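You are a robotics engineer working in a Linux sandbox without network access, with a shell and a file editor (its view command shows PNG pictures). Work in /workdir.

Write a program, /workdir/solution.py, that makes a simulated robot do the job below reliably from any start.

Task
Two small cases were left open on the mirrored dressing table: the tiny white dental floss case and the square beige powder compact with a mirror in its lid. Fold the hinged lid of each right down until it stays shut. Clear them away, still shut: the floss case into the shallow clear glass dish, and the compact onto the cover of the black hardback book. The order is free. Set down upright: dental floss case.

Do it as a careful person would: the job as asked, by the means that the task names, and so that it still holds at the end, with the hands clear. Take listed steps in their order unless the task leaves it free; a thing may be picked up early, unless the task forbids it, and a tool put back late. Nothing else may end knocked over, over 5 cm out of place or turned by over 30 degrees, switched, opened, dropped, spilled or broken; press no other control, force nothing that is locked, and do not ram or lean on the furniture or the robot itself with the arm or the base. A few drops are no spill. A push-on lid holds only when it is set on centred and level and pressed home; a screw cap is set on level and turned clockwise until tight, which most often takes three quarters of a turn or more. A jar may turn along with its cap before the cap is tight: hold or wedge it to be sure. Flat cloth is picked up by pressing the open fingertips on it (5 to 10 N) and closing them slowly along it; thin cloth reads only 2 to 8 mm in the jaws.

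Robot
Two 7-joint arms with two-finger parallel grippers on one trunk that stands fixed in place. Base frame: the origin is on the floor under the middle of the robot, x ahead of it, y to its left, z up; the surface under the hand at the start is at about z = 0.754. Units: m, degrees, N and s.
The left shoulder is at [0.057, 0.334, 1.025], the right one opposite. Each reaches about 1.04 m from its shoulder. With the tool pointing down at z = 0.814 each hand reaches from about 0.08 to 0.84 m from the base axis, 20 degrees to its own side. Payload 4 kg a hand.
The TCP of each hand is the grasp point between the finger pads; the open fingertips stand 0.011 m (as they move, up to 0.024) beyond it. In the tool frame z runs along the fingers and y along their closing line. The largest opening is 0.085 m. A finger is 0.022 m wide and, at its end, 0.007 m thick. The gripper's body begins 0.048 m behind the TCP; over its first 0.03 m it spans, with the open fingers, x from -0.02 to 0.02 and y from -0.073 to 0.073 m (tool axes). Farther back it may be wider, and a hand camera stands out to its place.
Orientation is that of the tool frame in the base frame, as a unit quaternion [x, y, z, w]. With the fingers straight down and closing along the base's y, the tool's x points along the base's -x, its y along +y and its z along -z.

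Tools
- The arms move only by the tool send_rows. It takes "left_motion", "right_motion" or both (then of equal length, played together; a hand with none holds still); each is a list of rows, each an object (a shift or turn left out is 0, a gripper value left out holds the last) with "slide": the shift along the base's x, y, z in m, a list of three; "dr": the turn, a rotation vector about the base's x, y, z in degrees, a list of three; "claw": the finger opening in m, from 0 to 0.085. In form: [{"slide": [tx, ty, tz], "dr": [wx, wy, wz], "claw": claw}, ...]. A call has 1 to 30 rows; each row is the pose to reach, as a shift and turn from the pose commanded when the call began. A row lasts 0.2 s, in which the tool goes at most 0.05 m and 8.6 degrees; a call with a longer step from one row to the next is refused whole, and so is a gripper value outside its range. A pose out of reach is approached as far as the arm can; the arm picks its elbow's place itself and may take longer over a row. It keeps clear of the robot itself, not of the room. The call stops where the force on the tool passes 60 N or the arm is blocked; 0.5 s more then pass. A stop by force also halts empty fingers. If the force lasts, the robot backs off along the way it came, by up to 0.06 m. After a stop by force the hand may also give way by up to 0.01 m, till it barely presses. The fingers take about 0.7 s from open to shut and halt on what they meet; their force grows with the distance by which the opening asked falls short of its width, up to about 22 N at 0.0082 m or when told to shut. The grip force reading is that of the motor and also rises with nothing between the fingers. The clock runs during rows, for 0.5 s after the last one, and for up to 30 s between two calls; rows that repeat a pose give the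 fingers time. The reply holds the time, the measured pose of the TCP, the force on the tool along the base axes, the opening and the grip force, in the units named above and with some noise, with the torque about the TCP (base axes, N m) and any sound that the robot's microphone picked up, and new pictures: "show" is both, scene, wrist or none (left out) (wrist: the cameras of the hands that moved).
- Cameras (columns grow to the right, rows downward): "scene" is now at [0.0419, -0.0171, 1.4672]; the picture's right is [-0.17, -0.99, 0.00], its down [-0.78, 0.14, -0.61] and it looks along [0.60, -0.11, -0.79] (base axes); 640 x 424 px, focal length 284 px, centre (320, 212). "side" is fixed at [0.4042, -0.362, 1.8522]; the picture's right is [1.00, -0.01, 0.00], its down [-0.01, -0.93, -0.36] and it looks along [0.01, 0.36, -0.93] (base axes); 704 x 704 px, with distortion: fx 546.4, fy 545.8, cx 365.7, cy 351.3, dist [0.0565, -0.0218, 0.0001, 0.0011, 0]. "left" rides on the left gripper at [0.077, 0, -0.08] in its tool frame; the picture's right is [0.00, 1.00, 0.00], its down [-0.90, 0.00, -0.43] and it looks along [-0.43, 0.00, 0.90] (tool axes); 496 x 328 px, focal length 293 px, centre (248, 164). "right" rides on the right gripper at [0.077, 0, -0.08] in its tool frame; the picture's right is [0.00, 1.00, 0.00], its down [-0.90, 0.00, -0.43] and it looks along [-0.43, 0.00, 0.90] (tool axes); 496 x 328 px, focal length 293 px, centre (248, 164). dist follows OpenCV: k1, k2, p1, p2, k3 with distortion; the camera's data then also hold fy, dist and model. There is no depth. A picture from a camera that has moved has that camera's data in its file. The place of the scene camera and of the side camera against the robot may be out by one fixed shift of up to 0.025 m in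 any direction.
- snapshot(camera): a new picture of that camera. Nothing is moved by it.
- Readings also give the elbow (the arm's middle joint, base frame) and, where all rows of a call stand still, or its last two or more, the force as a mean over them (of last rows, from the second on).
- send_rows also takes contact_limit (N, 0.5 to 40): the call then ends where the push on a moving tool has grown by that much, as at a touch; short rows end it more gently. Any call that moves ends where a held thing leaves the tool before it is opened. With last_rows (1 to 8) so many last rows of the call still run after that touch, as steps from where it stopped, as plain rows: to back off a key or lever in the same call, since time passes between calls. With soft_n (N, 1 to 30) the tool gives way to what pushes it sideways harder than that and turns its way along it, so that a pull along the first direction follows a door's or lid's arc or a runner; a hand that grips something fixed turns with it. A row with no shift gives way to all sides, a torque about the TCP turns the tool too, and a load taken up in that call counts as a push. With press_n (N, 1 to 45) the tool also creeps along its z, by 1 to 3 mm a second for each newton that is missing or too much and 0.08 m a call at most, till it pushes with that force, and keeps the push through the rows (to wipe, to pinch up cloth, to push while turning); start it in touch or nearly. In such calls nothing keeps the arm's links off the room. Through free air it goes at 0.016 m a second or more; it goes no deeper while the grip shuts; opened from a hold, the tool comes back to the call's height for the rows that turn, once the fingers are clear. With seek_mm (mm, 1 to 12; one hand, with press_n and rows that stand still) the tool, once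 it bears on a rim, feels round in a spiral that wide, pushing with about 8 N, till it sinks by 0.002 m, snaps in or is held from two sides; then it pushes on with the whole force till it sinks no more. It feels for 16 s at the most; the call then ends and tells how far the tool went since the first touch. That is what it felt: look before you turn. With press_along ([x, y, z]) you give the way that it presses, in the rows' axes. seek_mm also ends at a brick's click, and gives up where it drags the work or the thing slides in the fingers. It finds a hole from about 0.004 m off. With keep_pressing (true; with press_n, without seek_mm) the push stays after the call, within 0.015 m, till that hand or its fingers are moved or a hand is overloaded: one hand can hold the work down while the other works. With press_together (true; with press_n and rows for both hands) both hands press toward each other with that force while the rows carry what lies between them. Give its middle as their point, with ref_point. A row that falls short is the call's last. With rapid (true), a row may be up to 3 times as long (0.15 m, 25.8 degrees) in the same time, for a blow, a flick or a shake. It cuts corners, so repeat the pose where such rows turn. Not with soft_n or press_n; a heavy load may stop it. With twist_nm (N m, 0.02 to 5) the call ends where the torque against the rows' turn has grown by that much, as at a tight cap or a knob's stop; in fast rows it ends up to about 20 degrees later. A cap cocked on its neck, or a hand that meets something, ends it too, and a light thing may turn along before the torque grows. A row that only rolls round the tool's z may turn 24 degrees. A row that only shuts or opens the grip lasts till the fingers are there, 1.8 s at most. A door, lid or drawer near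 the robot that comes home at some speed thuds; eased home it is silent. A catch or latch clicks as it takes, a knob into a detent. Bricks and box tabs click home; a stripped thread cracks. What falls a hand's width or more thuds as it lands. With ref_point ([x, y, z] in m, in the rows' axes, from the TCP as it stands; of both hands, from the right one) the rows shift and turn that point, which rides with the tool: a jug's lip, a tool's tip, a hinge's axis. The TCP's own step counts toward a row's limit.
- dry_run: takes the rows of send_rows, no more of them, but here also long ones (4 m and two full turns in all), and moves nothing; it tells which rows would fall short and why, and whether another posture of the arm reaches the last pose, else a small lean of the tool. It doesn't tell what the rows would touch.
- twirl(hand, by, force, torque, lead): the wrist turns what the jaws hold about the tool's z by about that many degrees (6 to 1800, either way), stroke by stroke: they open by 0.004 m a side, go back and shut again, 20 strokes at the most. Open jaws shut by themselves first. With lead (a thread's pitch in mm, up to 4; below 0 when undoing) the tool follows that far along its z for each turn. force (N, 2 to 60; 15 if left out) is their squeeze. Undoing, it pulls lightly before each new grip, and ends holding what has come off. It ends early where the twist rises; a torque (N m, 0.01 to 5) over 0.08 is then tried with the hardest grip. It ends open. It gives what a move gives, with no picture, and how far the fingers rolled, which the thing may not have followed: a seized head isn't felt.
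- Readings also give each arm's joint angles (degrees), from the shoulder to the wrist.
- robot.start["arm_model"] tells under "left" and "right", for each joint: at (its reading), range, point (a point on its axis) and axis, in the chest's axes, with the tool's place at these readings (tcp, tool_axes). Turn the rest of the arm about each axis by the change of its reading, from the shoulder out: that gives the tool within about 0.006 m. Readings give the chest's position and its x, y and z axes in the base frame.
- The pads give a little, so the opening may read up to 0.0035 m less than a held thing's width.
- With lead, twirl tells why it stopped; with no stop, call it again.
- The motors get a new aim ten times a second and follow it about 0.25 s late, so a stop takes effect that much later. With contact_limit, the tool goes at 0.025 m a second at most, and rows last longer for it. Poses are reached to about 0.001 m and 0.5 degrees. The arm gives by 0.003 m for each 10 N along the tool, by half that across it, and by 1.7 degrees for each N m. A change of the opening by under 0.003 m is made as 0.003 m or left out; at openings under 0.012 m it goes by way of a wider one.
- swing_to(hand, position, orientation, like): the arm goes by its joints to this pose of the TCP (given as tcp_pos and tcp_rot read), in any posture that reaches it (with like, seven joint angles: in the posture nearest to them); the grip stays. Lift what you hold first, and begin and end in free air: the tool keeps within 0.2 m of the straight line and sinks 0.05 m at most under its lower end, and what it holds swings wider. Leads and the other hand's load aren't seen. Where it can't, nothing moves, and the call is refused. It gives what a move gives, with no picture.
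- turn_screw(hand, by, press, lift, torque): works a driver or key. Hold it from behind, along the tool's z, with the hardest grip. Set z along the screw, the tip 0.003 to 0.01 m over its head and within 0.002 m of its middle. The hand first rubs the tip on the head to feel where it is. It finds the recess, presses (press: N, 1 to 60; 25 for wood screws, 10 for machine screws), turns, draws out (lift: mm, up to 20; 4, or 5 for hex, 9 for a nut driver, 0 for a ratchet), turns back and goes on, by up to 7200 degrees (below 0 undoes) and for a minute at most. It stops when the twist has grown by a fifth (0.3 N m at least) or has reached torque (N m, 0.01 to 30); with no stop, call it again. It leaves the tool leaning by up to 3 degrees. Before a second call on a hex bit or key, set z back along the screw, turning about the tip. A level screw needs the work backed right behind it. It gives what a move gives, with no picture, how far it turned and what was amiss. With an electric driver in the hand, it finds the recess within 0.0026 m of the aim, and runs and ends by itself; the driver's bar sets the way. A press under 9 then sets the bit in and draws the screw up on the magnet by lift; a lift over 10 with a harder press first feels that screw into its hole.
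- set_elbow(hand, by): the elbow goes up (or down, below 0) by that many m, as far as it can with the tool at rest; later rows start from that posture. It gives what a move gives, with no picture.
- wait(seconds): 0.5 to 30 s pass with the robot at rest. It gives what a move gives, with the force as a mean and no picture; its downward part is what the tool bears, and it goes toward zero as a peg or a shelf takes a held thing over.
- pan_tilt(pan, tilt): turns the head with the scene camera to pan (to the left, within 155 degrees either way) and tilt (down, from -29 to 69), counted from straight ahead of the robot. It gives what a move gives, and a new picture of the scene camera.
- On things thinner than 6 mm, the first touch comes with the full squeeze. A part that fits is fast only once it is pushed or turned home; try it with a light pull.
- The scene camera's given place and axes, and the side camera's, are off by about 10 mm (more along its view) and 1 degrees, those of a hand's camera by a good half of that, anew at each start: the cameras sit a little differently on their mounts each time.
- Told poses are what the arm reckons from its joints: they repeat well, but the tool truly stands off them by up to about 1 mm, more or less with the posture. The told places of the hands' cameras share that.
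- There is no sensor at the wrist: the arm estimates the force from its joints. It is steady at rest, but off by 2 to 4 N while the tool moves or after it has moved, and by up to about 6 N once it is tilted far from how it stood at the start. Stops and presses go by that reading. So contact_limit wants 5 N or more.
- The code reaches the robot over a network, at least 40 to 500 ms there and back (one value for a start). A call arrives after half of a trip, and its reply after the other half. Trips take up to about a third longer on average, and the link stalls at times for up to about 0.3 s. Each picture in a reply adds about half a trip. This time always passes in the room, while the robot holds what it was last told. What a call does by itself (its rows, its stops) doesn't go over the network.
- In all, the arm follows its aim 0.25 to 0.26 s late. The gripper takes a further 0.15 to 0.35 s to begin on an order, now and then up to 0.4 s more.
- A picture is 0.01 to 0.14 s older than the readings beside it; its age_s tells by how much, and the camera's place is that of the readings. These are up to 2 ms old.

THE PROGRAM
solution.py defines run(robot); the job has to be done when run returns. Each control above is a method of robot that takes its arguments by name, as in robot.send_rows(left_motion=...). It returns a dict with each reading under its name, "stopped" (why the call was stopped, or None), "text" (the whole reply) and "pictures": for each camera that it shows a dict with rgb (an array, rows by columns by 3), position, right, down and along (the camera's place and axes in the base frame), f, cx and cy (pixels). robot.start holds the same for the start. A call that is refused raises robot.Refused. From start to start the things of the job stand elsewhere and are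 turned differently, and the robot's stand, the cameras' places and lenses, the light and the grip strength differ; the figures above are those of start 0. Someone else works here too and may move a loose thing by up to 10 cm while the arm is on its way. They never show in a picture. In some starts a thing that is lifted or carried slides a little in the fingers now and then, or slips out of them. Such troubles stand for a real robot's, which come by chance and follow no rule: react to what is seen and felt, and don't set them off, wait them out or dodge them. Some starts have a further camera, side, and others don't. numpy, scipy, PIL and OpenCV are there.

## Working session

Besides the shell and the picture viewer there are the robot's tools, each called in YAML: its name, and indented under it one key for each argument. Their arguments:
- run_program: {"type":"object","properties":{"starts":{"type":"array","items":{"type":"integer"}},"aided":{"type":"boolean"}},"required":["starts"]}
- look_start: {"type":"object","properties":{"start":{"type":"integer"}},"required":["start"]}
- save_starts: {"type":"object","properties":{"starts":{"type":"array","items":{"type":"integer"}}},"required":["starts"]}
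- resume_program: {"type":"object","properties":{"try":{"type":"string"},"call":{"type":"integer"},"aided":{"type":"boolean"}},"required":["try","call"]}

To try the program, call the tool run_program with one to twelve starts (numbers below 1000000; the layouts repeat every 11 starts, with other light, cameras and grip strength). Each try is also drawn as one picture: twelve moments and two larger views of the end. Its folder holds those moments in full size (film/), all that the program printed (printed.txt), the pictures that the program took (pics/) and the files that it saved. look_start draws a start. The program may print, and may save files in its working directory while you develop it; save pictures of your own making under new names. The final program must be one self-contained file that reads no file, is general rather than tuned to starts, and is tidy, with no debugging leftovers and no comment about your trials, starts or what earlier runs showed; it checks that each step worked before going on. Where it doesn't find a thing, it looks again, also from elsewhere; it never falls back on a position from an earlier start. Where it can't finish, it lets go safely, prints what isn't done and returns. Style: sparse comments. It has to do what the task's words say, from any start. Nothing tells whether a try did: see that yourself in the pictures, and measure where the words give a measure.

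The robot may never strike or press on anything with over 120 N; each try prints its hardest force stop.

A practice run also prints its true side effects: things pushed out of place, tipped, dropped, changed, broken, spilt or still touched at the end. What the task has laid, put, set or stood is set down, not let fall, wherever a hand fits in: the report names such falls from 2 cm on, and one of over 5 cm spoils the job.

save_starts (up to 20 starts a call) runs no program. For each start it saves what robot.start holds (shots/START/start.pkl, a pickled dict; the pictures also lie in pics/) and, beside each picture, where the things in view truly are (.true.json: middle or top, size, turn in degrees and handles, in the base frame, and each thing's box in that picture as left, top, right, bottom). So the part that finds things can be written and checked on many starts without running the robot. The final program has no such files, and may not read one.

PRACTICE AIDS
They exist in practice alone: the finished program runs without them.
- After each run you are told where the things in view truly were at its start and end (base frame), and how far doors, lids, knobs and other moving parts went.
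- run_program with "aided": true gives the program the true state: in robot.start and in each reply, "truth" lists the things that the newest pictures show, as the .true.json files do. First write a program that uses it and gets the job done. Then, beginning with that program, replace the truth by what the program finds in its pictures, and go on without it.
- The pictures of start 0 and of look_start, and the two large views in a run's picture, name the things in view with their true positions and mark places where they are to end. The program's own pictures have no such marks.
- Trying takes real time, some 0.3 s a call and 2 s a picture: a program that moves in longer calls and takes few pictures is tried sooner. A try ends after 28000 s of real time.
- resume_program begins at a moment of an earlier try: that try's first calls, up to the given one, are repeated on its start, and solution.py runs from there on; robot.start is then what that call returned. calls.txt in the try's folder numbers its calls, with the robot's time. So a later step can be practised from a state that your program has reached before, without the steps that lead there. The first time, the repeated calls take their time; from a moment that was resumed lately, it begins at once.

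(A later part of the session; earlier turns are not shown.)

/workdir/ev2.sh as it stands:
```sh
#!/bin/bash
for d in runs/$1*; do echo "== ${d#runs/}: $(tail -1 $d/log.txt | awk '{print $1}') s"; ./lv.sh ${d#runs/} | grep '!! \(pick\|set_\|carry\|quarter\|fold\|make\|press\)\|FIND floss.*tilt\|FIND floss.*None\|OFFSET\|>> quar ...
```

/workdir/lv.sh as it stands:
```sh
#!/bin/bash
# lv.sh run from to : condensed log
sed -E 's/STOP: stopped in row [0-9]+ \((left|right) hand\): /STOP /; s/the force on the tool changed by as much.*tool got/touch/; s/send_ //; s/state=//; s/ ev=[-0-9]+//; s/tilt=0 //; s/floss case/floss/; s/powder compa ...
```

run_program:
  starts: [1303,1309,1310]
  aided: true

```text
start 1303: the program ran to its end; ended at 398 s after 144 calls; force stops 0; side effects: floss case tipped; floss case on the floor; floss case was dropped, not set down; picture: runs/028_start1303/film.png
truly, at the start (base frame, m): floss case lid middle [0.51, -0.162, 0.781], turned to 100.7 degrees (shut 0.0, open 115.0); powder compact lid middle [0.568, 0.306, 0.845], turned to 100.0 degrees (shut 0.0, open 125.0); dental floss case middle [0.507, -0.145, 0.767], turned -168.0 degrees; crystal dish middle [0.524, -0.432, 0.816], turned -52.0 degrees; powder compact middle [0.53, 0.325, 0.805], turned 153.0 degrees; black hardback book middle [0.787, 0.389, 0.878], turned 180.0 degrees; bottle cap middle [0.636, 0.33, 0.932], turned -150.0 degrees; splash mask bottle middle [0.636, 0.33, 0.867], turned -150.0 degrees; torn-off sachet strip middle [0.607, -0.064, 0.754], its own corners [[0.654, -0.044, 0.754], [0.549, -0.062, 0.754], [0.547, -0.085, 0.754], [0.67, -0.063, 0.754]], 100% lying open; jar lid middle [0.666, 0.368, 0.829], turned -90.0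 degrees; small glass jar middle [0.666, 0.368, 0.816], turned -90.0 degrees; jar lid middle [0.649, 0.16, 0.774], turned -90.0 degrees; wooden incense holder middle [0.712, -0.197, 0.763], turned -177.0 degrees; gold beaded ring middle [0.74, 0.162, 0.837], turned 180.0 degrees; black jar middle [0.649, 0.16, 0.766], turned -90.0 degrees; gold bead bracelet middle [0.759, 0.223, 0.839], turned -140.0 degrees
truly, at the end (base frame, m): floss case lid middle [0.412, -0.353, 0.007], turned to -0.0 degrees (shut 0.0, open 115.0); powder compact lid middle [0.568, 0.306, 0.845], turned to 100.0 degrees (shut 0.0, open 125.0); dental floss case middle [0.425, -0.344, 0.007], turned 125.0 degrees; crystal dish middle [0.524, -0.432, 0.816], turned -52.0 degrees; powder compact middle [0.53, 0.325, 0.805], turned 153.0 degrees; black hardback book middle [0.787, 0.389, 0.878], turned 180.0 degrees; bottle cap middle [0.636, 0.33, 0.932], turned -150.0 degrees; splash mask bottle middle [0.636, 0.33, 0.867], turned -150.0 degrees; jar lid middle [0.666, 0.368, 0.829], turned -90.0 degrees; small glass jar middle [0.666, 0.368, 0.816], turned -90.0 degrees; torn-off sachet strip middle [0.607, -0.064, 0.754], its own corners [[0.654, -0.044, 0.754], [0.549, -0.062, 0.754], [0.547, -0.085, 0.754], [0.67, -0.063, 0.754]], 100% lying open; bamboo stirrer middle [0.491, 0.61, 0.803], turned 3.0 degrees; jar lid middle [0.615, 0.59, 0.839], turned -90.0 degrees; jar lid middle [0.649, 0.16, 0.774], turned -90.0 degrees; book cover middle [0.788, 0.389, 0.886], turned to -0.0 degrees (shut 0.0, open 175.0); black jar middle [0.649, 0.16, 0.766], turned -90.0 degrees
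truly, parts that move: floss case lid turns from 0 (shut) to 115 (open) degrees: 100.7 at the start, -0 to 100.9 on the way, -0 at the end; powder compact lid turns from 0 (shut) to 125 (open) degrees: 100 at the start, 100 to 100 on the way, 100 at the end; book cover turns from 0 (shut) to 175 (open) degrees: -0 at the start, -0 to -0 on the way, -0 at the end; dressing table wide drawer slides from 0 (shut) to 257 (open) mm: 0 at the start, 0 to 0 on the way, 0 at the end; dressing table top right drawer slides from 0 (shut) to 273 (open) mm: 0 at the start, 0 to 0 on the way, 0 at the end; dressing table second right drawer slides from 0 (shut) to 273 (open) mm: 0 at the start, 0 to 0 on the way, 0 at the end
Not done with the floss case: it was not found.
Not done with the powder compact: skipped.

start 1309: the program ran to its end; ended at 677 s after 266 calls; force stops 0; side effects: none; picture: runs/028_start1309/film.png
truly, at the start (base frame, m): floss case lid middle [0.475, -0.16, 0.781], turned to 100.7 degrees (shut 0.0, open 115.0); powder compact lid middle [0.495, 0.336, 0.845], turned to 100.0 degrees (shut 0.0, open 125.0); dental floss case middle [0.491, -0.154, 0.767], turned 109.0 degrees; crystal dish middle [0.57, -0.428, 0.816], turned 104.0 degrees; powder compact middle [0.456, 0.354, 0.805], turned 155.0 degrees; black hardback book middle [0.736, 0.339, 0.878], turned 180.0 degrees; bottle cap middle [0.585, 0.28, 0.932], turned -150.0 degrees; torn-off sachet strip middle [0.557, -0.114, 0.754], its own corners [[0.604, -0.094, 0.754], [0.499, -0.112, 0.754], [0.497, -0.135, 0.754], [0.62, -0.113, 0.754]], 100% lying open; torn mask sachet middle [0.52, 0.005, 0.758], its own corners [[0.59, -0.06, 0.757], [0.594,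 0.065, 0.757], [0.453, 0.069, 0.76], [0.447, -0.055, 0.759]], 100% lying open; used backing paper middle [0.544, 0.001, 0.763], its own corners [[0.481, 0.043, 0.764], [0.495, 0.045, 0.764], [0.533, -0.051, 0.765], [0.518, -0.053, 0.761]], 58% lying open; splash mask bottle middle [0.585, 0.28, 0.867], turned -150.0 degrees; flower stopper middle [0.691, 0.016, 0.851], turned -128.0 degrees; jar lid middle [0.616, 0.318, 0.829], turned -90.0 degrees; jar lid middle [0.599, 0.11, 0.774], turned -90.0 degrees; perfume bottle middle [0.694, 0.017, 0.795], turned -128.0 degrees; small glass jar middle [0.616, 0.318, 0.816], turned -90.0 degrees
truly, at the end (base frame, m): floss case lid middle [0.568, -0.428, 0.834], turned to -0.0 degrees (shut 0.0, open 115.0); powder compact lid middle [0.495, 0.336, 0.845], turned to 100.0 degrees (shut 0.0, open 125.0); dental floss case middle [0.568, -0.428, 0.818], turned -30.0 degrees; crystal dish middle [0.57, -0.429, 0.816], turned 105.0 degrees; powder compact middle [0.456, 0.354, 0.805], turned 155.0 degrees; black hardback book middle [0.736, 0.339, 0.878], turned 180.0 degrees; bottle cap middle [0.585, 0.28, 0.932], turned -150.0 degrees; splash mask bottle middle [0.585, 0.28, 0.867], turned -150.0 degrees; jar lid middle [0.616, 0.318, 0.829], turned -90.0 degrees; small glass jar middle [0.616, 0.318, 0.816], turned -90.0 degrees; jar lid middle [0.565, 0.54, 0.839], turned -90.0 degrees; bamboo stirrer middle [0.441, 0.56, 0.803], turned 3.0 degrees; torn-off sachet strip middle [0.557, -0.114, 0.754], its own corners [[0.604, -0.094, 0.754], [0.5, -0.111, 0.754], [0.497, -0.134, 0.754], [0.62, -0.114, 0.754]], 100% lying open; book cover middle [0.738, 0.339, 0.886], turned to -0.0 degrees (shut 0.0, open 175.0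); clay mask jar middle [0.565, 0.54, 0.821], turned -90.0 degrees; green hardback book middle [0.736, 0.353, 0.852], turned -180.0 degrees
truly, parts that move: floss case lid turns from 0 (shut) to 115 (open) degrees: 100.7 at the start, -0.1 to 101.5 on the way, -0 at the end; powder compact lid turns from 0 (shut) to 125 (open) degrees: 100 at the start, 100 to 100 on the way, 100 at the end; book cover turns from 0 (shut) to 175 (open) degrees: -0 at the start, -0 to -0 on the way, -0 at the end; dressing table top right drawer slides from 0 (shut) to 273 (open) mm: 0 at the start, 0 to 0 on the way, 0 at the end; dressing table wide drawer slides from 0 (shut) to 257 (open) mm: 0 at the start, 0 to 0 on the way, 0 at the end; dressing table second right drawer slides from 0 (shut) to 273 (open) mm: 0 at the start, 0 to 0 on the way, 0 at the end
The floss case is shut and in its place.
Not done with the powder compact: skipped.

start 1310: the program ran to its end; ended at 507 s after 203 calls; force stops 0; side effects: none; picture: runs/028_start1310/film.png
truly, at the start (base frame, m): floss case lid middle [0.534, -0.187, 0.781], turned to 100.7 degrees (shut 0.0, open 115.0); powder compact lid middle [0.593, 0.368, 0.845], turned to 100.0 degrees (shut 0.0, open 125.0); dental floss case middle [0.534, -0.17, 0.767], turned -178.0 degrees; crystal dish middle [0.509, -0.394, 0.816], turned 160.0 degrees; powder compact middle [0.55, 0.37, 0.805], turned 177.0 degrees; black hardback book middle [0.786, 0.39, 0.878], turned 180.0 degrees; bottle cap middle [0.635, 0.33, 0.932], turned -150.0 degrees; splash mask bottle middle [0.635, 0.33, 0.867], turned -150.0 degrees; jar lid middle [0.666, 0.368, 0.829], turned -90.0 degrees; small glass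 jar middle [0.666, 0.368, 0.816], turned -90.0 degrees; torn-off sachet strip middle [0.607, -0.064, 0.754], its own corners [[0.654, -0.043, 0.754], [0.549, -0.061, 0.754], [0.547, -0.085, 0.754], [0.67, -0.063, 0.754]], 100% lying open; jar lid middle [0.649, 0.161, 0.774], turned -90.0 degrees; torn mask sachet middle [0.57, 0.055, 0.758], its own corners [[0.64, -0.01, 0.757], [0.644, 0.115, 0.757], [0.503, 0.119, 0.76], [0.497, -0.005, 0.759]], 100% lying open; black jar middle [0.649, 0.161, 0.766], turned -90.0 degrees; gold beaded ring middle [0.74, 0.162, 0.837], turned 180.0 degrees; used backing paper middle [0.594, 0.051, 0.763], its own corners [[0.531, 0.093, 0.764], [0.545, 0.095, 0.764], [0.583, -0.001, 0.765], [0.568, -0.003, 0.761]], 58% lying open
truly, at the end (base frame, m): floss case lid middle [0.508, -0.393, 0.834], turned to -0.0 degrees (shut 0.0, open 115.0); powder compact lid middle [0.593, 0.368, 0.845], turned to 100.0 degrees (shut 0.0, open 125.0); dental floss case middle [0.508, -0.393, 0.818], turned 150.0 degrees; crystal dish middle [0.506, -0.393, 0.816], turned 161.0 degrees; powder compact middle [0.55, 0.37, 0.805], turned 177.0 degrees; black hardback book middle [0.786, 0.39, 0.878], turned 180.0 degrees; bottle cap middle [0.635, 0.33, 0.932], turned -150.0 degrees; splash mask bottle middle [0.635, 0.33, 0.867], turned -150.0 degrees; jar lid middle [0.666, 0.368, 0.829], turned -90.0 degrees; small glass jar middle [0.666, 0.368, 0.816], turned -90.0 degrees; torn-off sachet strip middle [0.607, -0.064, 0.754], its own corners [[0.654, -0.043, 0.754], [0.549, -0.061, 0.754], [0.547, -0.085, 0.754], [0.67, -0.063, 0.754]], 100% lying open; jar lid middle [0.615, 0.59, 0.839], turned -90.0 degrees; bamboo stirrer middle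 [0.49, 0.61, 0.803], turned 3.0 degrees; jar lid middle [0.649, 0.161, 0.774], turned -90.0 degrees; book cover middle [0.788, 0.39, 0.886], turned to -0.0 degrees (shut 0.0, open 175.0); black jar middle [0.649, 0.161, 0.766], turned -90.0 degrees
truly, parts that move: floss case lid turns from 0 (shut) to 115 (open) degrees: 100.7 at the start, -0 to 100.8 on the way, -0 at the end; powder compact lid turns from 0 (shut) to 125 (open) degrees: 100 at the start, 100 to 100 on the way, 100 at the end; book cover turns from 0 (shut) to 175 (open) degrees: -0 at the start, -0 to -0 on the way, -0 at the end; dressing table wide drawer slides from 0 (shut) to 257 (open) mm: 0 at the start, 0 to 0 on the way, 0 at the end; dressing table top right drawer slides from 0 (shut) to 273 (open) mm: 0 at the start, 0 to 0 on the way, 0 at the end; dressing table second right drawer slides from 0 (shut) to 273 (open) mm: 0 at the start, 0 to 0 on the way, 0 at the end
The floss case is shut and in its place.
Not done with the powder compact: skipped.
```

```bash
cd /workdir && cp main.py solution.py && ./ev2.sh 028 14
```

```text
== 028_start1303: 397.8 s
 133.9 OFFSET drop 0.02
 133.9 !! carry forced drop
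 196.6 >> quarter_turn
 248.8 F -1 [0.5088, -0.1462, 0.7529] h=124.7 sc=0.54 | true [0.51, -0.148, 0.761] h=125 tilt=90 lid=0.0
 248.8 >> quarter_turn
 324.0 OFFSET drop 0.045
 324.0 !! carry forced drop
 331.6 F None | true [0.425, -0.344, 0.007] h=35 tilt=90 lid=-0.0
 348.6 F None | true [0.425, -0.344, 0.007] h=35 tilt=90 lid=-0.0
 368.4 F None | true [0.425, -0.344, 0.007] h=35 tilt=90 lid=-0.0
 386.8 F None | true [0.425, -0.344, 0.007] h=35 tilt=90 lid=-0.0
== 028_start1309: 677.0 s
 128.4 OFFSET drop 0.02
 128.4 !! carry forced drop
 135.3 F 0 [0.5745, -0.4357, 0.8012] h=125.5 sc=0.51 | true [0.575, -0.435, 0.825] h=126 tilt=180 lid=-0.0
 142.4 F 0 [0.5747, -0.4348, 0.8028] h=124.7 sc=0.52 | true [0.575, -0.435, 0.825] h=126 tilt=180 lid=-0.0
 186.1 F 0 [0.4915, -0.1537, 0.753] h=125.1 sc=0.60 | true [0.492, -0.154, 0.774] h=125 tilt=180 lid=-0.0
 186.1 >> quarter_turn
 236.5 F -1 [0.4911, -0.1529, 0.7534] h=-55.2 sc=0.54 | true [0.489, -0.15, 0.762] h=-55 tilt=91 lid=0.6
 276.9 F -1 [0.4915, -0.1561, 0.7523] h=124.8 sc=0.55 | true [0.494, -0.159, 0.762] h=125 tilt=90 lid=0.4
 276.9 >> quarter_turn
 352.9 OFFSET drop 0.045
 352.9 !! carry forced drop
 359.8 F -1 [0.489, -0.3059, 0.752] h=-36.3 sc=0.55 | true [0.487, -0.303, 0.761] h=143 tilt=90 lid=0.0
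 367.6 F -1 [0.4892, -0.3059, 0.7525] h=-36.7 sc=0.55 | true [0.487, -0.303, 0.761] h=143 tilt=90 lid=0.0
 404.8 F -1 [0.4895, -0.1544, 0.7536] h=89.4 sc=0.55 | true [0.49, -0.158, 0.761] h=-90 tilt=90 lid=-0.0
== 028_start1310: 506.6 s
 126.5 OFFSET drop 0.028
 126.5 !! carry forced drop
 133.3 F 0 [0.4996, -0.3902, 0.8011] h=-179.0 sc=0.46 | true [0.5, -0.39, 0.825] h=1 tilt=180 lid=-0.0
 140.3 F 0 [0.4996, -0.39, 0.8016] h=0.4 sc=0.52 | true [0.5, -0.39, 0.825] h=1 tilt=180 lid=-0.0
 180.6 F 0 [0.5337, -0.1691, 0.7523] h=125.0 sc=0.48 | true [0.534, -0.169, 0.774] h=-55 tilt=180 lid=-0.0
 180.6 >> quarter_turn
 230.3 F -1 [0.5337, -0.1704, 0.7523] h=-55.1 sc=0.53 | true [0.532, -0.167, 0.761] h=125 tilt=90 lid=-0.0
 269.9 F -1 [0.5349, -0.1711, 0.7524] h=125.2 sc=0.56 | true [0.537, -0.174, 0.761] h=-55 tilt=90 lid=-0.0
 269.9 >> quarter_turn
 343.5 OFFSET drop 0.0
 343.5 !! carry forced drop
 349.9 F -1 [0.5068, -0.3923, 0.8037] h=-119.6 sc=0.56 | true [0.509, -0.389, 0.812] h=-120 tilt=90 lid=0.4
 357.0 F -1 [0.5067, -0.3921, 0.8047] h=-119.8 sc=0.53 | true [0.509, -0.389, 0.812] h=-120 tilt=90 lid=0.4
 394.4 F -1 [0.5319, -0.1712, 0.7526] h=125.1 sc=0.58 | true [0.534, -0.174, 0.761] h=125 tilt=90 lid=0.0
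```

```bash
cd /workdir && cp main.py main_v6.py && cmp main.py solution.py && python -c "import solution" && diff main_v4.py solution.py | grep '^>' | cut -c1-150
```

```text
>         self.load, self.held_at, self.dropped = None, None, False
>                     self.load, self.dropped = None, True
> def still_there(hand, thing, share=0.65):
>     seen = now.score > thing.score * share * min(1, 0.8 ** (hand.alarms - 1))
>     if not still_there(hand, case, 0.48 if case.kind is Floss else 0.65):
> IN_DISH = Grip((0.034, 0.034, 0.0155), 0.0405, 0, (0, 0, 0.007), 0.01)
> # One and the same hold on the floss case, a quarter turn apart.
> LYING = Grip((0.034, 0.034, 0.0155), 0.05, 55, (-0.0065, 0, 0.012), 0)
> STANDING = Grip((0.0155, 0.034, 0.0344), 0.05, -35, (-0.0042, 0, 0.0107), 0)
> # The heading of the leaning hand for that turn: straight ahead, its wrist would come too near the shoulder.
> ASLANT = -55
>     turn = aim(yaw, grip.lean if case.kind is Compact else 0)
> def quarter_turn(hand, case, first_grip, first_yaw, last_grip, last_yaw):
>     at, _ = pick_up(hand, case, first_grip, [(0, first_yaw)])
>     hand.must_move((hand.at + UP * 0.03, hand.turn), holding(last_grip, at + UP * 0.03, last_yaw), step=0.015)
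>     set_down(hand, last_grip, at, last_yaw)
>     hand.go_home()
> 
> 
>     """Brings the fallen case to the free spot with its lid towards the leaning hand; from there, turns it upright."""
>     amiss = wrap(ASLANT - 180 - case.pose[3])
>     if abs(amiss) > 12 or np.linalg.norm(case.at - spot) > 0.02:
>         grip = IN_DISH if Dish in hand.around and has_arrived(case, hand.around[Dish]) else ON_FALLEN
>         _, yaw = pick_up(hand, case, grip, [(abs(yaw + amiss / 2 + 90) * 1e-4, yaw) for yaw in hand.facing(case.pose[3], 90)])
>         put(hand, grip, spot, np.clip(yaw + amiss, -250, hand.yaws[1]))
>     else:
>         quarter_turn(hand, case, LYING, ASLANT - 180 - amiss, STANDING, ASLANT)
>         hand.dropped = False
> 
> 
> def lay_down(hand, case, spot):
>     """A dropped case may stand on any edge; laid flat on the free spot, it shows by its seam where the lid is."""
>     amiss = wrap(ASLANT - case.pose[3], 180)
>     if abs(amiss) > 12 or np.linalg.norm(case.at - spot) > 0.02:
>         pick_up(hand, case, ON_FLOSS, [(abs(yaw + 100) * 1e-4, yaw) for yaw in hand.facing(case.pose[3] + 90, 180)])
>         put(hand, ON_FLOSS, spot, ASLANT - 90)
>         quarter_turn(hand, case, STANDING, ASLANT - amiss, LYING, ASLANT - 180)
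>     for _ in range(32):
>             elif kind is Floss and hand.dropped:
>                 lay_down(hand, case, spot)
```

run_program:
  starts: [4400,4401,4402,4403,4404,4405,4406,4407,4408,4409,4410]
  aided: false

```text
start 4400: the program ran to its end; ended at 335 s after 112 calls; force stops 0; side effects: none; picture: runs/029_start4400/film.png
truly, at the start (base frame, m): floss case lid middle [0.475, -0.16, 0.781], turned to 100.7 degrees (shut 0.0, open 115.0); powder compact lid middle [0.495, 0.336, 0.845], turned to 100.0 degrees (shut 0.0, open 125.0); dental floss case middle [0.491, -0.154, 0.767], turned 109.0 degrees; crystal dish middle [0.57, -0.428, 0.816], turned 104.0 degrees; powder compact middle [0.456, 0.354, 0.805], turned 155.0 degrees; black hardback book middle [0.736, 0.34, 0.878], turned 180.0 degrees; bottle cap middle [0.585, 0.28, 0.932], turned -150.0 degrees; splash mask bottle middle [0.585, 0.28, 0.867], turned -150.0 degrees; jar lid middle [0.616, 0.318, 0.829], turned -90.0 degrees; torn-off sachet strip middle [0.557, -0.114, 0.754], its own corners [[0.604, -0.093, 0.754], [0.499, -0.111, 0.754], [0.497, -0.135, 0.754], [0.62, -0.113, 0.754]], 100% lying open; used backing paper middle [0.544, 0.001, 0.763], its own corners [[0.481, 0.043, 0.764], [0.495, 0.045, 0.764], [0.533, -0.051, 0.765], [0.518, -0.053, 0.761]], 58% lying open; torn mask sachet middle [0.52, 0.005, 0.758], its own corners [[0.59, -0.06, 0.757], [0.594, 0.065, 0.757], [0.453, 0.069, 0.76], [0.447, -0.055, 0.759]], 100% lying open; flower stopper middle [0.691, 0.016, 0.851], turned -128.0 degrees; small glass jar middle [0.616, 0.318, 0.816], turned -90.0 degrees; book cover middle [0.738, 0.34, 0.886], turned to -0.0 degrees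 (shut 0.0, open 175.0); jar lid middle [0.565, 0.54, 0.839], turned -90.0 degrees
truly, at the end (base frame, m): floss case lid middle [0.569, -0.427, 0.834], turned to -0.0 degrees (shut 0.0, open 115.0); powder compact lid middle [0.729, 0.355, 0.901], turned to -0.0 degrees (shut 0.0, open 125.0); dental floss case middle [0.569, -0.427, 0.818], turned 150.0 degrees; crystal dish middle [0.57, -0.428, 0.816], turned 104.0 degrees; powder compact middle [0.729, 0.355, 0.892], turned -165.0 degrees; black hardback book middle [0.737, 0.339, 0.878], turned 180.0 degrees; bottle cap middle [0.585, 0.28, 0.932], turned -150.0 degrees; splash mask bottle middle [0.585, 0.28, 0.867], turned -150.0 degrees; jar lid middle [0.616, 0.318, 0.829], turned -90.0 degrees; small glass jar middle [0.616, 0.318, 0.816], turned -90.0 degrees; jar lid middle [0.565, 0.54, 0.839], turned -90.0 degrees; bamboo stirrer middle [0.44, 0.56, 0.803], turned 3.0 degrees; torn-off sachet strip middle [0.558, -0.114, 0.754], its own corners [[0.605, -0.093, 0.754], [0.501, -0.111, 0.754], [0.498, -0.134, 0.754], [0.621, -0.113, 0.754]], 100% lying open; book cover middle [0.738, 0.339, 0.886], turned to -0.0 degrees (shut 0.0, open 175.0); clay mask jar middle [0.565, 0.54, 0.821], turned -90.0 degrees; green hardback book middle [0.736, 0.353, 0.852], turned -180.0 degrees
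truly, parts that move: floss case lid turns from 0 (shut) to 115 (open) degrees: 100.7 at the start, -0 to 100.7 on the way, -0 at the end; powder compact lid turns from 0 (shut) to 125 (open) degrees: 100 at the start, -0 to 100 on the way, -0 at the end; book cover turns from 0 (shut) to 175 (open) degrees: -0 at the start, -0 to -0 on the way, -0 at the end; dressing table top right drawer slides from 0 (shut) to 273 (open) mm: 0 at the start, 0 to 0 on the way, 0 at the end; dressing table wide drawer slides from 0 (shut) to 257 (open) mm: 0 at the start, 0 to 0 on the way, 0 at the end; dressing table second right drawer slides from 0 (shut) to 273 (open) mm: 0 at the start, 0 to 0 on the way, 0 at the end; jewelry box top drawer slides from 0 (shut) to 95 (open) mm: 0 at the start, 0 to 0 on the way, 0 at the end; dressing table top left drawer slides from 0 (shut) to 273 (open) mm: 0 at the start, 0 to 0 on the way, 0 at the end
The floss case is shut and in its place.
The powder compact is shut and in its place.

start 4401: the program ran to its end; ended at 318 s after 110 calls; force stops 0; side effects: none; picture: runs/029_start4401/film.png
truly, at the start (base frame, m): floss case lid middle [0.534, -0.187, 0.781], turned to 100.7 degrees (shut 0.0, open 115.0); powder compact lid middle [0.593, 0.368, 0.845], turned to 100.0 degrees (shut 0.0, open 125.0); dental floss case middle [0.534, -0.17, 0.767], turned -178.0 degrees; crystal dish middle [0.509, -0.394, 0.816], turned 160.0 degrees; powder compact middle [0.55, 0.37, 0.805], turned 177.0 degrees; black hardback book middle [0.786, 0.39, 0.878], turned 180.0 degrees; bottle cap middle [0.635, 0.33, 0.932], turned -150.0 degrees; splash mask bottle middle [0.635, 0.33, 0.867], turned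 -150.0 degrees; jar lid middle [0.666, 0.368, 0.829], turned -90.0 degrees; small glass jar middle [0.666, 0.368, 0.816], turned -90.0 degrees; torn-off sachet strip middle [0.607, -0.064, 0.754], its own corners [[0.654, -0.043, 0.754], [0.549, -0.061, 0.754], [0.547, -0.085, 0.754], [0.67, -0.063, 0.754]], 100% lying open; jar lid middle [0.649, 0.161, 0.774], turned -90.0 degrees; book cover middle [0.788, 0.39, 0.886], turned to -0.0 degrees (shut 0.0, open 175.0); gold bead bracelet middle [0.759, 0.223, 0.839], turned -140.0 degrees; jar lid middle [0.615, 0.59, 0.839], turned -90.0 degrees; black jar middle [0.649, 0.161, 0.766], turned -90.0 degrees
truly, at the end (base frame, m): floss case lid middle [0.508, -0.394, 0.834], turned to -0.0 degrees (shut 0.0, open 115.0); powder compact lid middle [0.78, 0.406, 0.901], turned to -0.0 degrees (shut 0.0, open 125.0); dental floss case middle [0.508, -0.394, 0.818], turned -30.0 degrees; crystal dish middle [0.509, -0.394, 0.816], turned 160.0 degrees; powder compact middle [0.781, 0.406, 0.892], turned -165.0 degrees; black hardback book middle [0.787, 0.39, 0.878], turned 180.0 degrees; bottle cap middle [0.635, 0.33, 0.932], turned -150.0 degrees; splash mask bottle middle [0.635, 0.33, 0.867], turned -150.0 degrees; jar lid middle [0.666, 0.368, 0.829], turned -90.0 degrees; small glass jar middle [0.666, 0.368, 0.816], turned -90.0 degrees; torn-off sachet strip middle [0.607, -0.064, 0.754], its own corners [[0.654, -0.043, 0.754], [0.549, -0.061, 0.754], [0.547, -0.085, 0.754], [0.67, -0.063, 0.754]], 100% lying open; bamboo stirrer middle [0.49, 0.61, 0.803], turned 3.0 degrees; jar lid middle [0.615, 0.59, 0.839], turned -90.0 degrees; jar lid middle [0.649, 0.161, 0.774], turned -90.0 degrees; book cover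 middle [0.788, 0.389, 0.886], turned to -0.0 degrees (shut 0.0, open 175.0); clay mask jar middle [0.615, 0.59, 0.821], turned -90.0 degrees
truly, parts that move: floss case lid turns from 0 (shut) to 115 (open) degrees: 100.7 at the start, -0 to 101.1 on the way, -0 at the end; powder compact lid turns from 0 (shut) to 125 (open) degrees: 100 at the start, -0 to 100 on the way, -0 at the end; book cover turns from 0 (shut) to 175 (open) degrees: -0 at the start, -0 to -0 on the way, -0 at the end; dressing table wide drawer slides from 0 (shut) to 257 (open) mm: 0 at the start, 0 to 0 on the way, 0 at the end; dressing table top right drawer slides from 0 (shut) to 273 (open) mm: 0 at the start, 0 to 0 on the way, 0 at the end; dressing table second right drawer slides from 0 (shut) to 273 (open) mm: 0 at the start, 0 to 0 on the way, 0 at the end; jewelry box top drawer slides from 0 (shut) to 95 (open) mm: 0 at the start, 0 to 0 on the way, 0 at the end; dressing table top left drawer slides from 0 (shut) to 273 (open) mm: 0 at the start, 0 to 0 on the way, 0 at the end
The floss case is shut and in its place.
The powder compact is shut and in its place.

start 4402: the program ran to its end; ended at 325 s after 113 calls; force stops 0; side effects: none; picture: runs/029_start4402/film.png
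truly, at the start (base frame, m): floss case lid middle [0.511, -0.038, 0.781], turned to 100.7 degrees (shut 0.0, open 115.0); powder compact lid middle [0.536, 0.385, 0.845], turned to 100.0 degrees (shut 0.0, open 125.0); dental floss case middle [0.511, -0.055, 0.767], turned -1.0 degrees; crystal dish middle [0.577, -0.376, 0.816], turned -41.0 degrees; powder compact middle [0.509, 0.352, 0.805], turned -129.0 degrees; black hardback book middle [0.787, 0.389, 0.878], turned 180.0 degrees; bottle cap middle [0.636, 0.33, 0.932], turned -150.0 degrees; splash mask bottle middle [0.636, 0.33, 0.867], turned -150.0 degrees; jar lid middle [0.666, 0.368, 0.829], turned -90.0 degrees; small glass jar middle [0.666, 0.368, 0.816], turned -90.0 degrees; jar lid middle [0.615, 0.59, 0.839], turned -90.0 degrees; clay mask jar middle [0.615, 0.59, 0.821], turned -90.0 degrees; bamboo stirrer middle [0.491, 0.61, 0.803], turned 3.0 degrees; book cover middle [0.788, 0.389, 0.886], turned to -0.0 degrees (shut 0.0, open 175.0); green hardback book middle [0.786, 0.403, 0.852], turned -180.0 degrees; mask brush middle [0.48, 0.665, 0.804], turned -4.0 degrees
truly, at the end (base frame, m): floss case lid middle [0.576, -0.378, 0.834], turned to -0.0 degrees (shut 0.0, open 115.0); powder compact lid middle [0.779, 0.405, 0.901], turned to -0.0 degrees (shut 0.0, open 125.0); dental floss case middle [0.576, -0.378, 0.818], turned -30.0 degrees; crystal dish middle [0.577, -0.376, 0.816], turned -41.0 degrees; powder compact middle [0.779, 0.405, 0.892], turned -165.0 degrees; black hardback book middle [0.787, 0.389, 0.878], turned 180.0 degrees; bottle cap middle [0.636, 0.33, 0.932], turned -150.0 degrees; splash mask bottle middle [0.636, 0.33, 0.867], turned -150.0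 degrees; jar lid middle [0.666, 0.368, 0.829], turned -90.0 degrees; small glass jar middle [0.666, 0.368, 0.816], turned -90.0 degrees; torn-off sachet strip middle [0.607, -0.064, 0.754], its own corners [[0.654, -0.044, 0.754], [0.549, -0.062, 0.754], [0.547, -0.085, 0.754], [0.67, -0.063, 0.754]], 100% lying open; jar lid middle [0.615, 0.59, 0.839], turned -90.0 degrees; bamboo stirrer middle [0.491, 0.61, 0.803], turned 3.0 degrees; jar lid middle [0.649, 0.16, 0.774], turned -90.0 degrees; book cover middle [0.788, 0.389, 0.886], turned to -0.0 degrees (shut 0.0, open 175.0); black jar middle [0.649, 0.16, 0.766], turned -90.0 degrees
truly, parts that move: floss case lid turns from 0 (shut) to 115 (open) degrees: 100.7 at the start, -0 to 100.9 on the way, -0 at the end; powder compact lid turns from 0 (shut) to 125 (open) degrees: 100 at the start, -0 to 100 on the way, -0 at the end; book cover turns from 0 (shut) to 175 (open) degrees: -0 at the start, -0 to -0 on the way, -0 at the end; dressing table wide drawer slides from 0 (shut) to 257 (open) mm: 0 at the start, 0 to 0 on the way, 0 at the end; dressing table top right drawer slides from 0 (shut) to 273 (open) mm: 0 at the start, 0 to 0 on the way, 0 at the end; dressing table second right drawer slides from 0 (shut) to 273 (open) mm: 0 at the start, 0 to 0 on the way, 0 at the end; jewelry box top drawer slides from 0 (shut) to 95 (open) mm: 0 at the start, 0 to 0 on the way, 0 at the end; dressing table top left drawer slides from 0 (shut) to 273 (open) mm: 0 at the start, 0 to 0 on the way, 0 at the end
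The floss case is shut and in its place.
The powder compact is shut and in its place.

start 4403: the program ran to its end; ended at 386 s after 132 calls; force stops 0; side effects: none; picture: runs/029_start4403/film.png
truly, at the start (base frame, m): floss case lid middle [0.559, -0.046, 0.781], turned to 100.7 degrees (shut 0.0, open 115.0); powder compact lid middle [0.536, 0.415, 0.845], turned to 100.0 degrees (shut 0.0, open 125.0); dental floss case middle [0.566, -0.061, 0.767], turned 25.0 degrees; crystal dish middle [0.663, -0.348, 0.816], turned -5.0 degrees; powder compact middle [0.508, 0.448, 0.805], turned 131.0 degrees; black hardback book middle [0.787, 0.439, 0.878], turned 180.0 degrees; bottle cap middle [0.636, 0.38, 0.932], turned -150.0 degrees; splash mask bottle middle [0.636, 0.38, 0.867], turned -150.0 degrees; jar lid middle [0.666, 0.418, 0.829], turned -90.0 degrees; small glass jar middle [0.666, 0.418, 0.816], turned -90.0 degrees; torn-off sachet strip middle [0.607, -0.014, 0.754], its own corners [[0.654, 0.006, 0.754], [0.549, -0.012, 0.754], [0.547, -0.035, 0.754], [0.67, -0.013, 0.754]], 100% lying open; torn mask sachet middle [0.57, 0.105, 0.758], its own corners [[0.64, 0.04, 0.757], [0.644, 0.165, 0.757], [0.503, 0.169, 0.76], [0.498, 0.045, 0.759]], 100% lying open; jar lid middle [0.649, 0.21, 0.774], turned -90.0 degrees; used backing paper middle [0.594, 0.101, 0.763], its own corners [[0.531, 0.143, 0.764], [0.545, 0.145, 0.764], [0.583, 0.049, 0.765], [0.568, 0.047, 0.761]], 58% lying open; black jar middle [0.649, 0.21, 0.766], turned -90.0 degrees; gold beaded ring middle [0.74, 0.212, 0.837], turned 180.0 degrees
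truly, at the end (base frame, m): floss case lid middle [0.665, -0.348, 0.834], turned to -0.0 degrees (shut 0.0, open 115.0); powder compact lid middle [0.779, 0.452, 0.901], turned to -0.0 degrees (shut 0.0, open 125.0); dental floss case middle [0.665, -0.348, 0.818], turned 150.0 degrees; crystal dish middle [0.663, -0.348, 0.816], turned -5.0 degrees; powder compact middle [0.779, 0.452, 0.892], turned 105.0 degrees; black hardback book middle [0.787, 0.439, 0.878], turned 180.0 degrees; bottle cap middle [0.636, 0.38, 0.932], turned -150.0 degrees; splash mask bottle middle [0.636, 0.38, 0.867], turned -150.0 degrees; jar lid middle [0.666, 0.418, 0.829], turned -90.0 degrees; small glass jar middle [0.666, 0.418, 0.816], turned -90.0 degrees; jar lid middle [0.649, 0.21, 0.774], turned -90.0 degrees; black jar middle [0.649, 0.21, 0.766], turned -90.0 degrees; small picture frame middle [0.683, -0.473, 0.856], turned -121.0 degrees; torn mask sachet middle [0.57, 0.105, 0.758], its own corners [[0.64, 0.04, 0.757], [0.644, 0.165, 0.757], [0.503, 0.169, 0.76], [0.498, 0.045, 0.759]], 100% lying open; gold bead bracelet middle [0.759, 0.273, 0.839], turned -140.0 degrees; used backing paper middle [0.594, 0.101, 0.763], its own corners [[0.531, 0.143, 0.764], [0.545, 0.145, 0.764], [0.583, 0.049, 0.765], [0.568, 0.047, 0.761]], 58% lying open
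truly, parts that move: floss case lid turns from 0 (shut) to 115 (open) degrees: 100.7 at the start, -0 to 101 on the way, -0 at the end; powder compact lid turns from 0 (shut) to 125 (open) degrees: 100 at the start, -0 to 100 on the way, -0 at the end; dressing table top right drawer slides from 0 (shut) to 273 (open) mm: 0 at the start, 0 to 0 on the way, 0 at the end; dressing table wide drawer slides from 0 (shut) to 257 (open) mm: 0 at the start, 0 to 0 on the way, 0 at the end; dressing table second right drawer slides from 0 (shut) to 273 (open) mm: 0 at the start, 0 to 0 on the way, 0 at the end; book cover turns from 0 (shut) to 175 (open) degrees: -0 at the start, -0 to -0 on the way, -0 at the end; jewelry box top drawer slides from 0 (shut) to 95 (open) mm: 0 at the start, 0 to 0 on the way, 0 at the end; dressing table top left drawer slides from 0 (shut) to 273 (open) mm: 0 at the start, 0 to 0 on the way, 0 at the end
The floss case is shut and in its place.
The powder compact is shut and in its place.

start 4404: the program ran to its end; ended at 407 s after 137 calls; force stops 0; side effects: none; picture: runs/029_start4404/film.png
truly, at the start (base frame, m): floss case lid middle [0.451, -0.22, 0.781], turned to 100.7 degrees (shut 0.0, open 115.0); powder compact lid middle [0.502, 0.339, 0.845], turned to 100.0 degrees (shut 0.0, open 125.0); dental floss case middle [0.468, -0.224, 0.767], turned 76.0 degrees; crystal dish middle [0.524, -0.379, 0.816], turned 40.0 degrees; powder compact middle [0.467, 0.364, 0.805], turned 144.0 degrees; black hardback book middle [0.737, 0.389, 0.878], turned 180.0 degrees; bottle cap middle [0.586, 0.33, 0.932], turned -150.0 degrees; splash mask bottle middle [0.586, 0.33, 0.867], turned -150.0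 degrees; torn-off sachet strip middle [0.557, -0.064, 0.754], its own corners [[0.604, -0.044, 0.754], [0.499, -0.062, 0.754], [0.497, -0.085, 0.754], [0.62, -0.063, 0.754]], 100% lying open; jar lid middle [0.599, 0.16, 0.774], turned -90.0 degrees; jar lid middle [0.616, 0.368, 0.829], turned -90.0 degrees; gold beaded ring middle [0.69, 0.162, 0.837], turned 180.0 degrees; torn mask sachet middle [0.52, 0.055, 0.758], its own corners [[0.59, -0.01, 0.757], [0.594, 0.115, 0.757], [0.453, 0.119, 0.76], [0.447, -0.005, 0.759]], 100% lying open; black jar middle [0.599, 0.16, 0.766], turned -90.0 degrees; used backing paper middle [0.544, 0.051, 0.763], its own corners [[0.481, 0.093, 0.764], [0.495, 0.095, 0.764], [0.533, -0.001, 0.765], [0.518, -0.003, 0.761]], 58% lying open; flower stopper middle [0.691, 0.066, 0.851], turned -128.0 degrees
truly, at the end (base frame, m): floss case lid middle [0.522, -0.378, 0.834], turned to -0.0 degrees (shut 0.0, open 115.0); powder compact lid middle [0.728, 0.405, 0.901], turned to -0.0 degrees (shut 0.0, open 125.0); dental floss case middle [0.522, -0.378, 0.818], turned 150.0 degrees; crystal dish middle [0.524, -0.379, 0.816], turned 40.0 degrees; powder compact middle [0.728, 0.405, 0.892], turned -165.0 degrees; black hardback book middle [0.737, 0.389, 0.878], turned 180.0 degrees; bottle cap middle [0.586, 0.33, 0.932], turned -150.0 degrees; splash mask bottle middle [0.586, 0.33, 0.867], turned -150.0 degrees; jar lid middle [0.616, 0.368, 0.829], turned -90.0 degrees; small glass jar middle [0.616, 0.368, 0.816], turned -90.0 degrees; book cover middle [0.738, 0.389, 0.886], turned to -0.0 degrees (shut 0.0, open 175.0); torn-off sachet strip middle [0.557, -0.064, 0.754], its own corners [[0.604, -0.044, 0.754],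 [0.499, -0.062, 0.754], [0.497, -0.085, 0.754], [0.62, -0.063, 0.754]], 100% lying open; jar lid middle [0.599, 0.16, 0.774], turned -90.0 degrees; jar lid middle [0.565, 0.59, 0.839], turned -90.0 degrees; gold bead bracelet middle [0.709, 0.223, 0.839], turned -140.0 degrees; gold beaded ring middle [0.69, 0.162, 0.837], turned 180.0 degrees
truly, parts that move: floss case lid turns from 0 (shut) to 115 (open) degrees: 100.7 at the start, -0 to 101.1 on the way, -0 at the end; powder compact lid turns from 0 (shut) to 125 (open) degrees: 100 at the start, -0 to 100 on the way, -0 at the end; book cover turns from 0 (shut) to 175 (open) degrees: -0 at the start, -0 to -0 on the way, -0 at the end; dressing table top right drawer slides from 0 (shut) to 273 (open) mm: 0 at the start, 0 to 0 on the way, 0 at the end; dressing table wide drawer slides from 0 (shut) to 257 (open) mm: 0 at the start, 0 to 0 on the way, 0 at the end; dressing table second right drawer slides from 0 (shut) to 273 (open) mm: 0 at the start, 0 to 0 on the way, 0 at the end; jewelry box top drawer slides from 0 (shut) to 95 (open) mm: 0 at the start, 0 to 0 on the way, 0 at the end; dressing table top left drawer slides from 0 (shut) to 273 (open) mm: 0 at the start, 0 to 0 on the way, 0 at the end
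The floss case is shut and in its place.
The powder compact is shut and in its place.

start 4405: the program ran to its end; ended at 325 s after 112 calls; force stops 0; side effects: none; picture: runs/029_start4405/film.png
truly, at the start (base frame, m): floss case lid middle [0.51, -0.162, 0.781], turned to 100.7 degrees (shut 0.0, open 115.0); powder compact lid middle [0.568, 0.306, 0.845], turned to 100.0 degrees (shut 0.0, open 125.0); dental floss case middle [0.507, -0.145, 0.767], turned -168.0 degrees; crystal dish middle [0.524, -0.432, 0.816], turned -52.0 degrees; powder compact middle [0.53, 0.325, 0.805], turned 153.0 degrees; black hardback book middle [0.787, 0.389, 0.878], turned 180.0 degrees; bottle cap middle [0.636, 0.33, 0.932], turned -150.0 degrees; torn-off sachet strip middle [0.607, -0.064, 0.754], its own corners [[0.654, -0.044, 0.754], [0.549, -0.062, 0.754], [0.547, -0.085, 0.754], [0.67, -0.063, 0.754]], 100% lying open; splash mask bottle middle [0.636, 0.33, 0.867], turned -150.0 degrees; torn mask sachet middle [0.57, 0.055, 0.758], its own corners [[0.64, -0.01, 0.757], [0.644, 0.115, 0.757], [0.503, 0.119, 0.76], [0.497, -0.005, 0.759]], 100% lying open; used backing paper middle [0.594, 0.051, 0.763], its own corners [[0.531, 0.093, 0.764], [0.545, 0.095, 0.764], [0.583, -0.001, 0.765], [0.568, -0.003, 0.761]], 58% lying open; wooden incense holder middle [0.712, -0.197, 0.763], turned -177.0 degrees; jar lid middle [0.666, 0.368, 0.829], turned -90.0 degrees; flower stopper middle [0.741, 0.066, 0.851], turned -128.0 degrees; small glass jar middle [0.666, 0.368, 0.816], turned -90.0 degrees
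truly, at the end (base frame, m): floss case lid middle [0.522, -0.432, 0.834], turned to -0.0 degrees (shut 0.0, open 115.0); powder compact lid middle [0.779, 0.403, 0.901], turned to -0.0 degrees (shut 0.0, open 125.0); dental floss case middle [0.522, -0.432, 0.818], turned -30.0 degrees; crystal dish middle [0.524, -0.432, 0.816], turned -52.0 degrees; powder compact middle [0.78, 0.403, 0.892], turned -166.0 degrees; black hardback book middle [0.787, 0.389, 0.878], turned 180.0 degrees; bottle cap middle [0.636, 0.33, 0.932], turned -150.0 degrees; splash mask bottle middle [0.636, 0.33, 0.867], turned -150.0 degrees; jar lid middle [0.666, 0.368, 0.829], turned -90.0 degrees; small glass jar middle [0.666, 0.368, 0.816], turned -90.0 degrees; torn-off sachet strip middle [0.607, -0.064, 0.754], its own corners [[0.654, -0.044, 0.754], [0.549, -0.062, 0.754], [0.547, -0.085, 0.754], [0.67, -0.063, 0.754]], 100% lying open; bamboo stirrer middle [0.491, 0.61, 0.803], turned 3.0 degrees; jar lid middle [0.615, 0.59, 0.839], turned -90.0 degrees; jar lid middle [0.649, 0.16, 0.774], turned -90.0 degrees; book cover middle [0.788, 0.389, 0.886], turned to -0.0 degrees (shut 0.0, open 175.0); black jar middle [0.649, 0.16, 0.766], turned -90.0 degrees
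truly, parts that move: floss case lid turns from 0 (shut) to 115 (open) degrees: 100.7 at the start, -0 to 101.5 on the way, -0 at the end; powder compact lid turns from 0 (shut) to 125 (open) degrees: 100 at the start, -0 to 100 on the way, -0 at the end; book cover turns from 0 (shut) to 175 (open) degrees: -0 at the start, -0 to -0 on the way, -0 at the end; dressing table wide drawer slides from 0 (shut) to 257 (open) mm: 0 at the start, 0 to 0 on the way, 0 at the end; dressing table top right drawer slides from 0 (shut) to 273 (open) mm: 0 at the start, 0 to 0 on the way, 0 at the end; dressing table second right drawer slides from 0 (shut) to 273 (open) mm: 0 at the start, 0 to 0 on the way, 0 at the end; jewelry box top drawer slides from 0 (shut) to 95 (open) mm: 0 at the start, 0 to 0 on the way, 0 at the end; dressing table top left drawer slides from 0 (shut) to 273 (open) mm: 0 at the start, 0 to 0 on the way, 0 at the end
The floss case is shut and in its place.
The powder compact is shut and in its place.

start 4406: the program ran to its end; ended at 339 s after 113 calls; force stops 0; side effects: none; picture: runs/029_start4406/film.png
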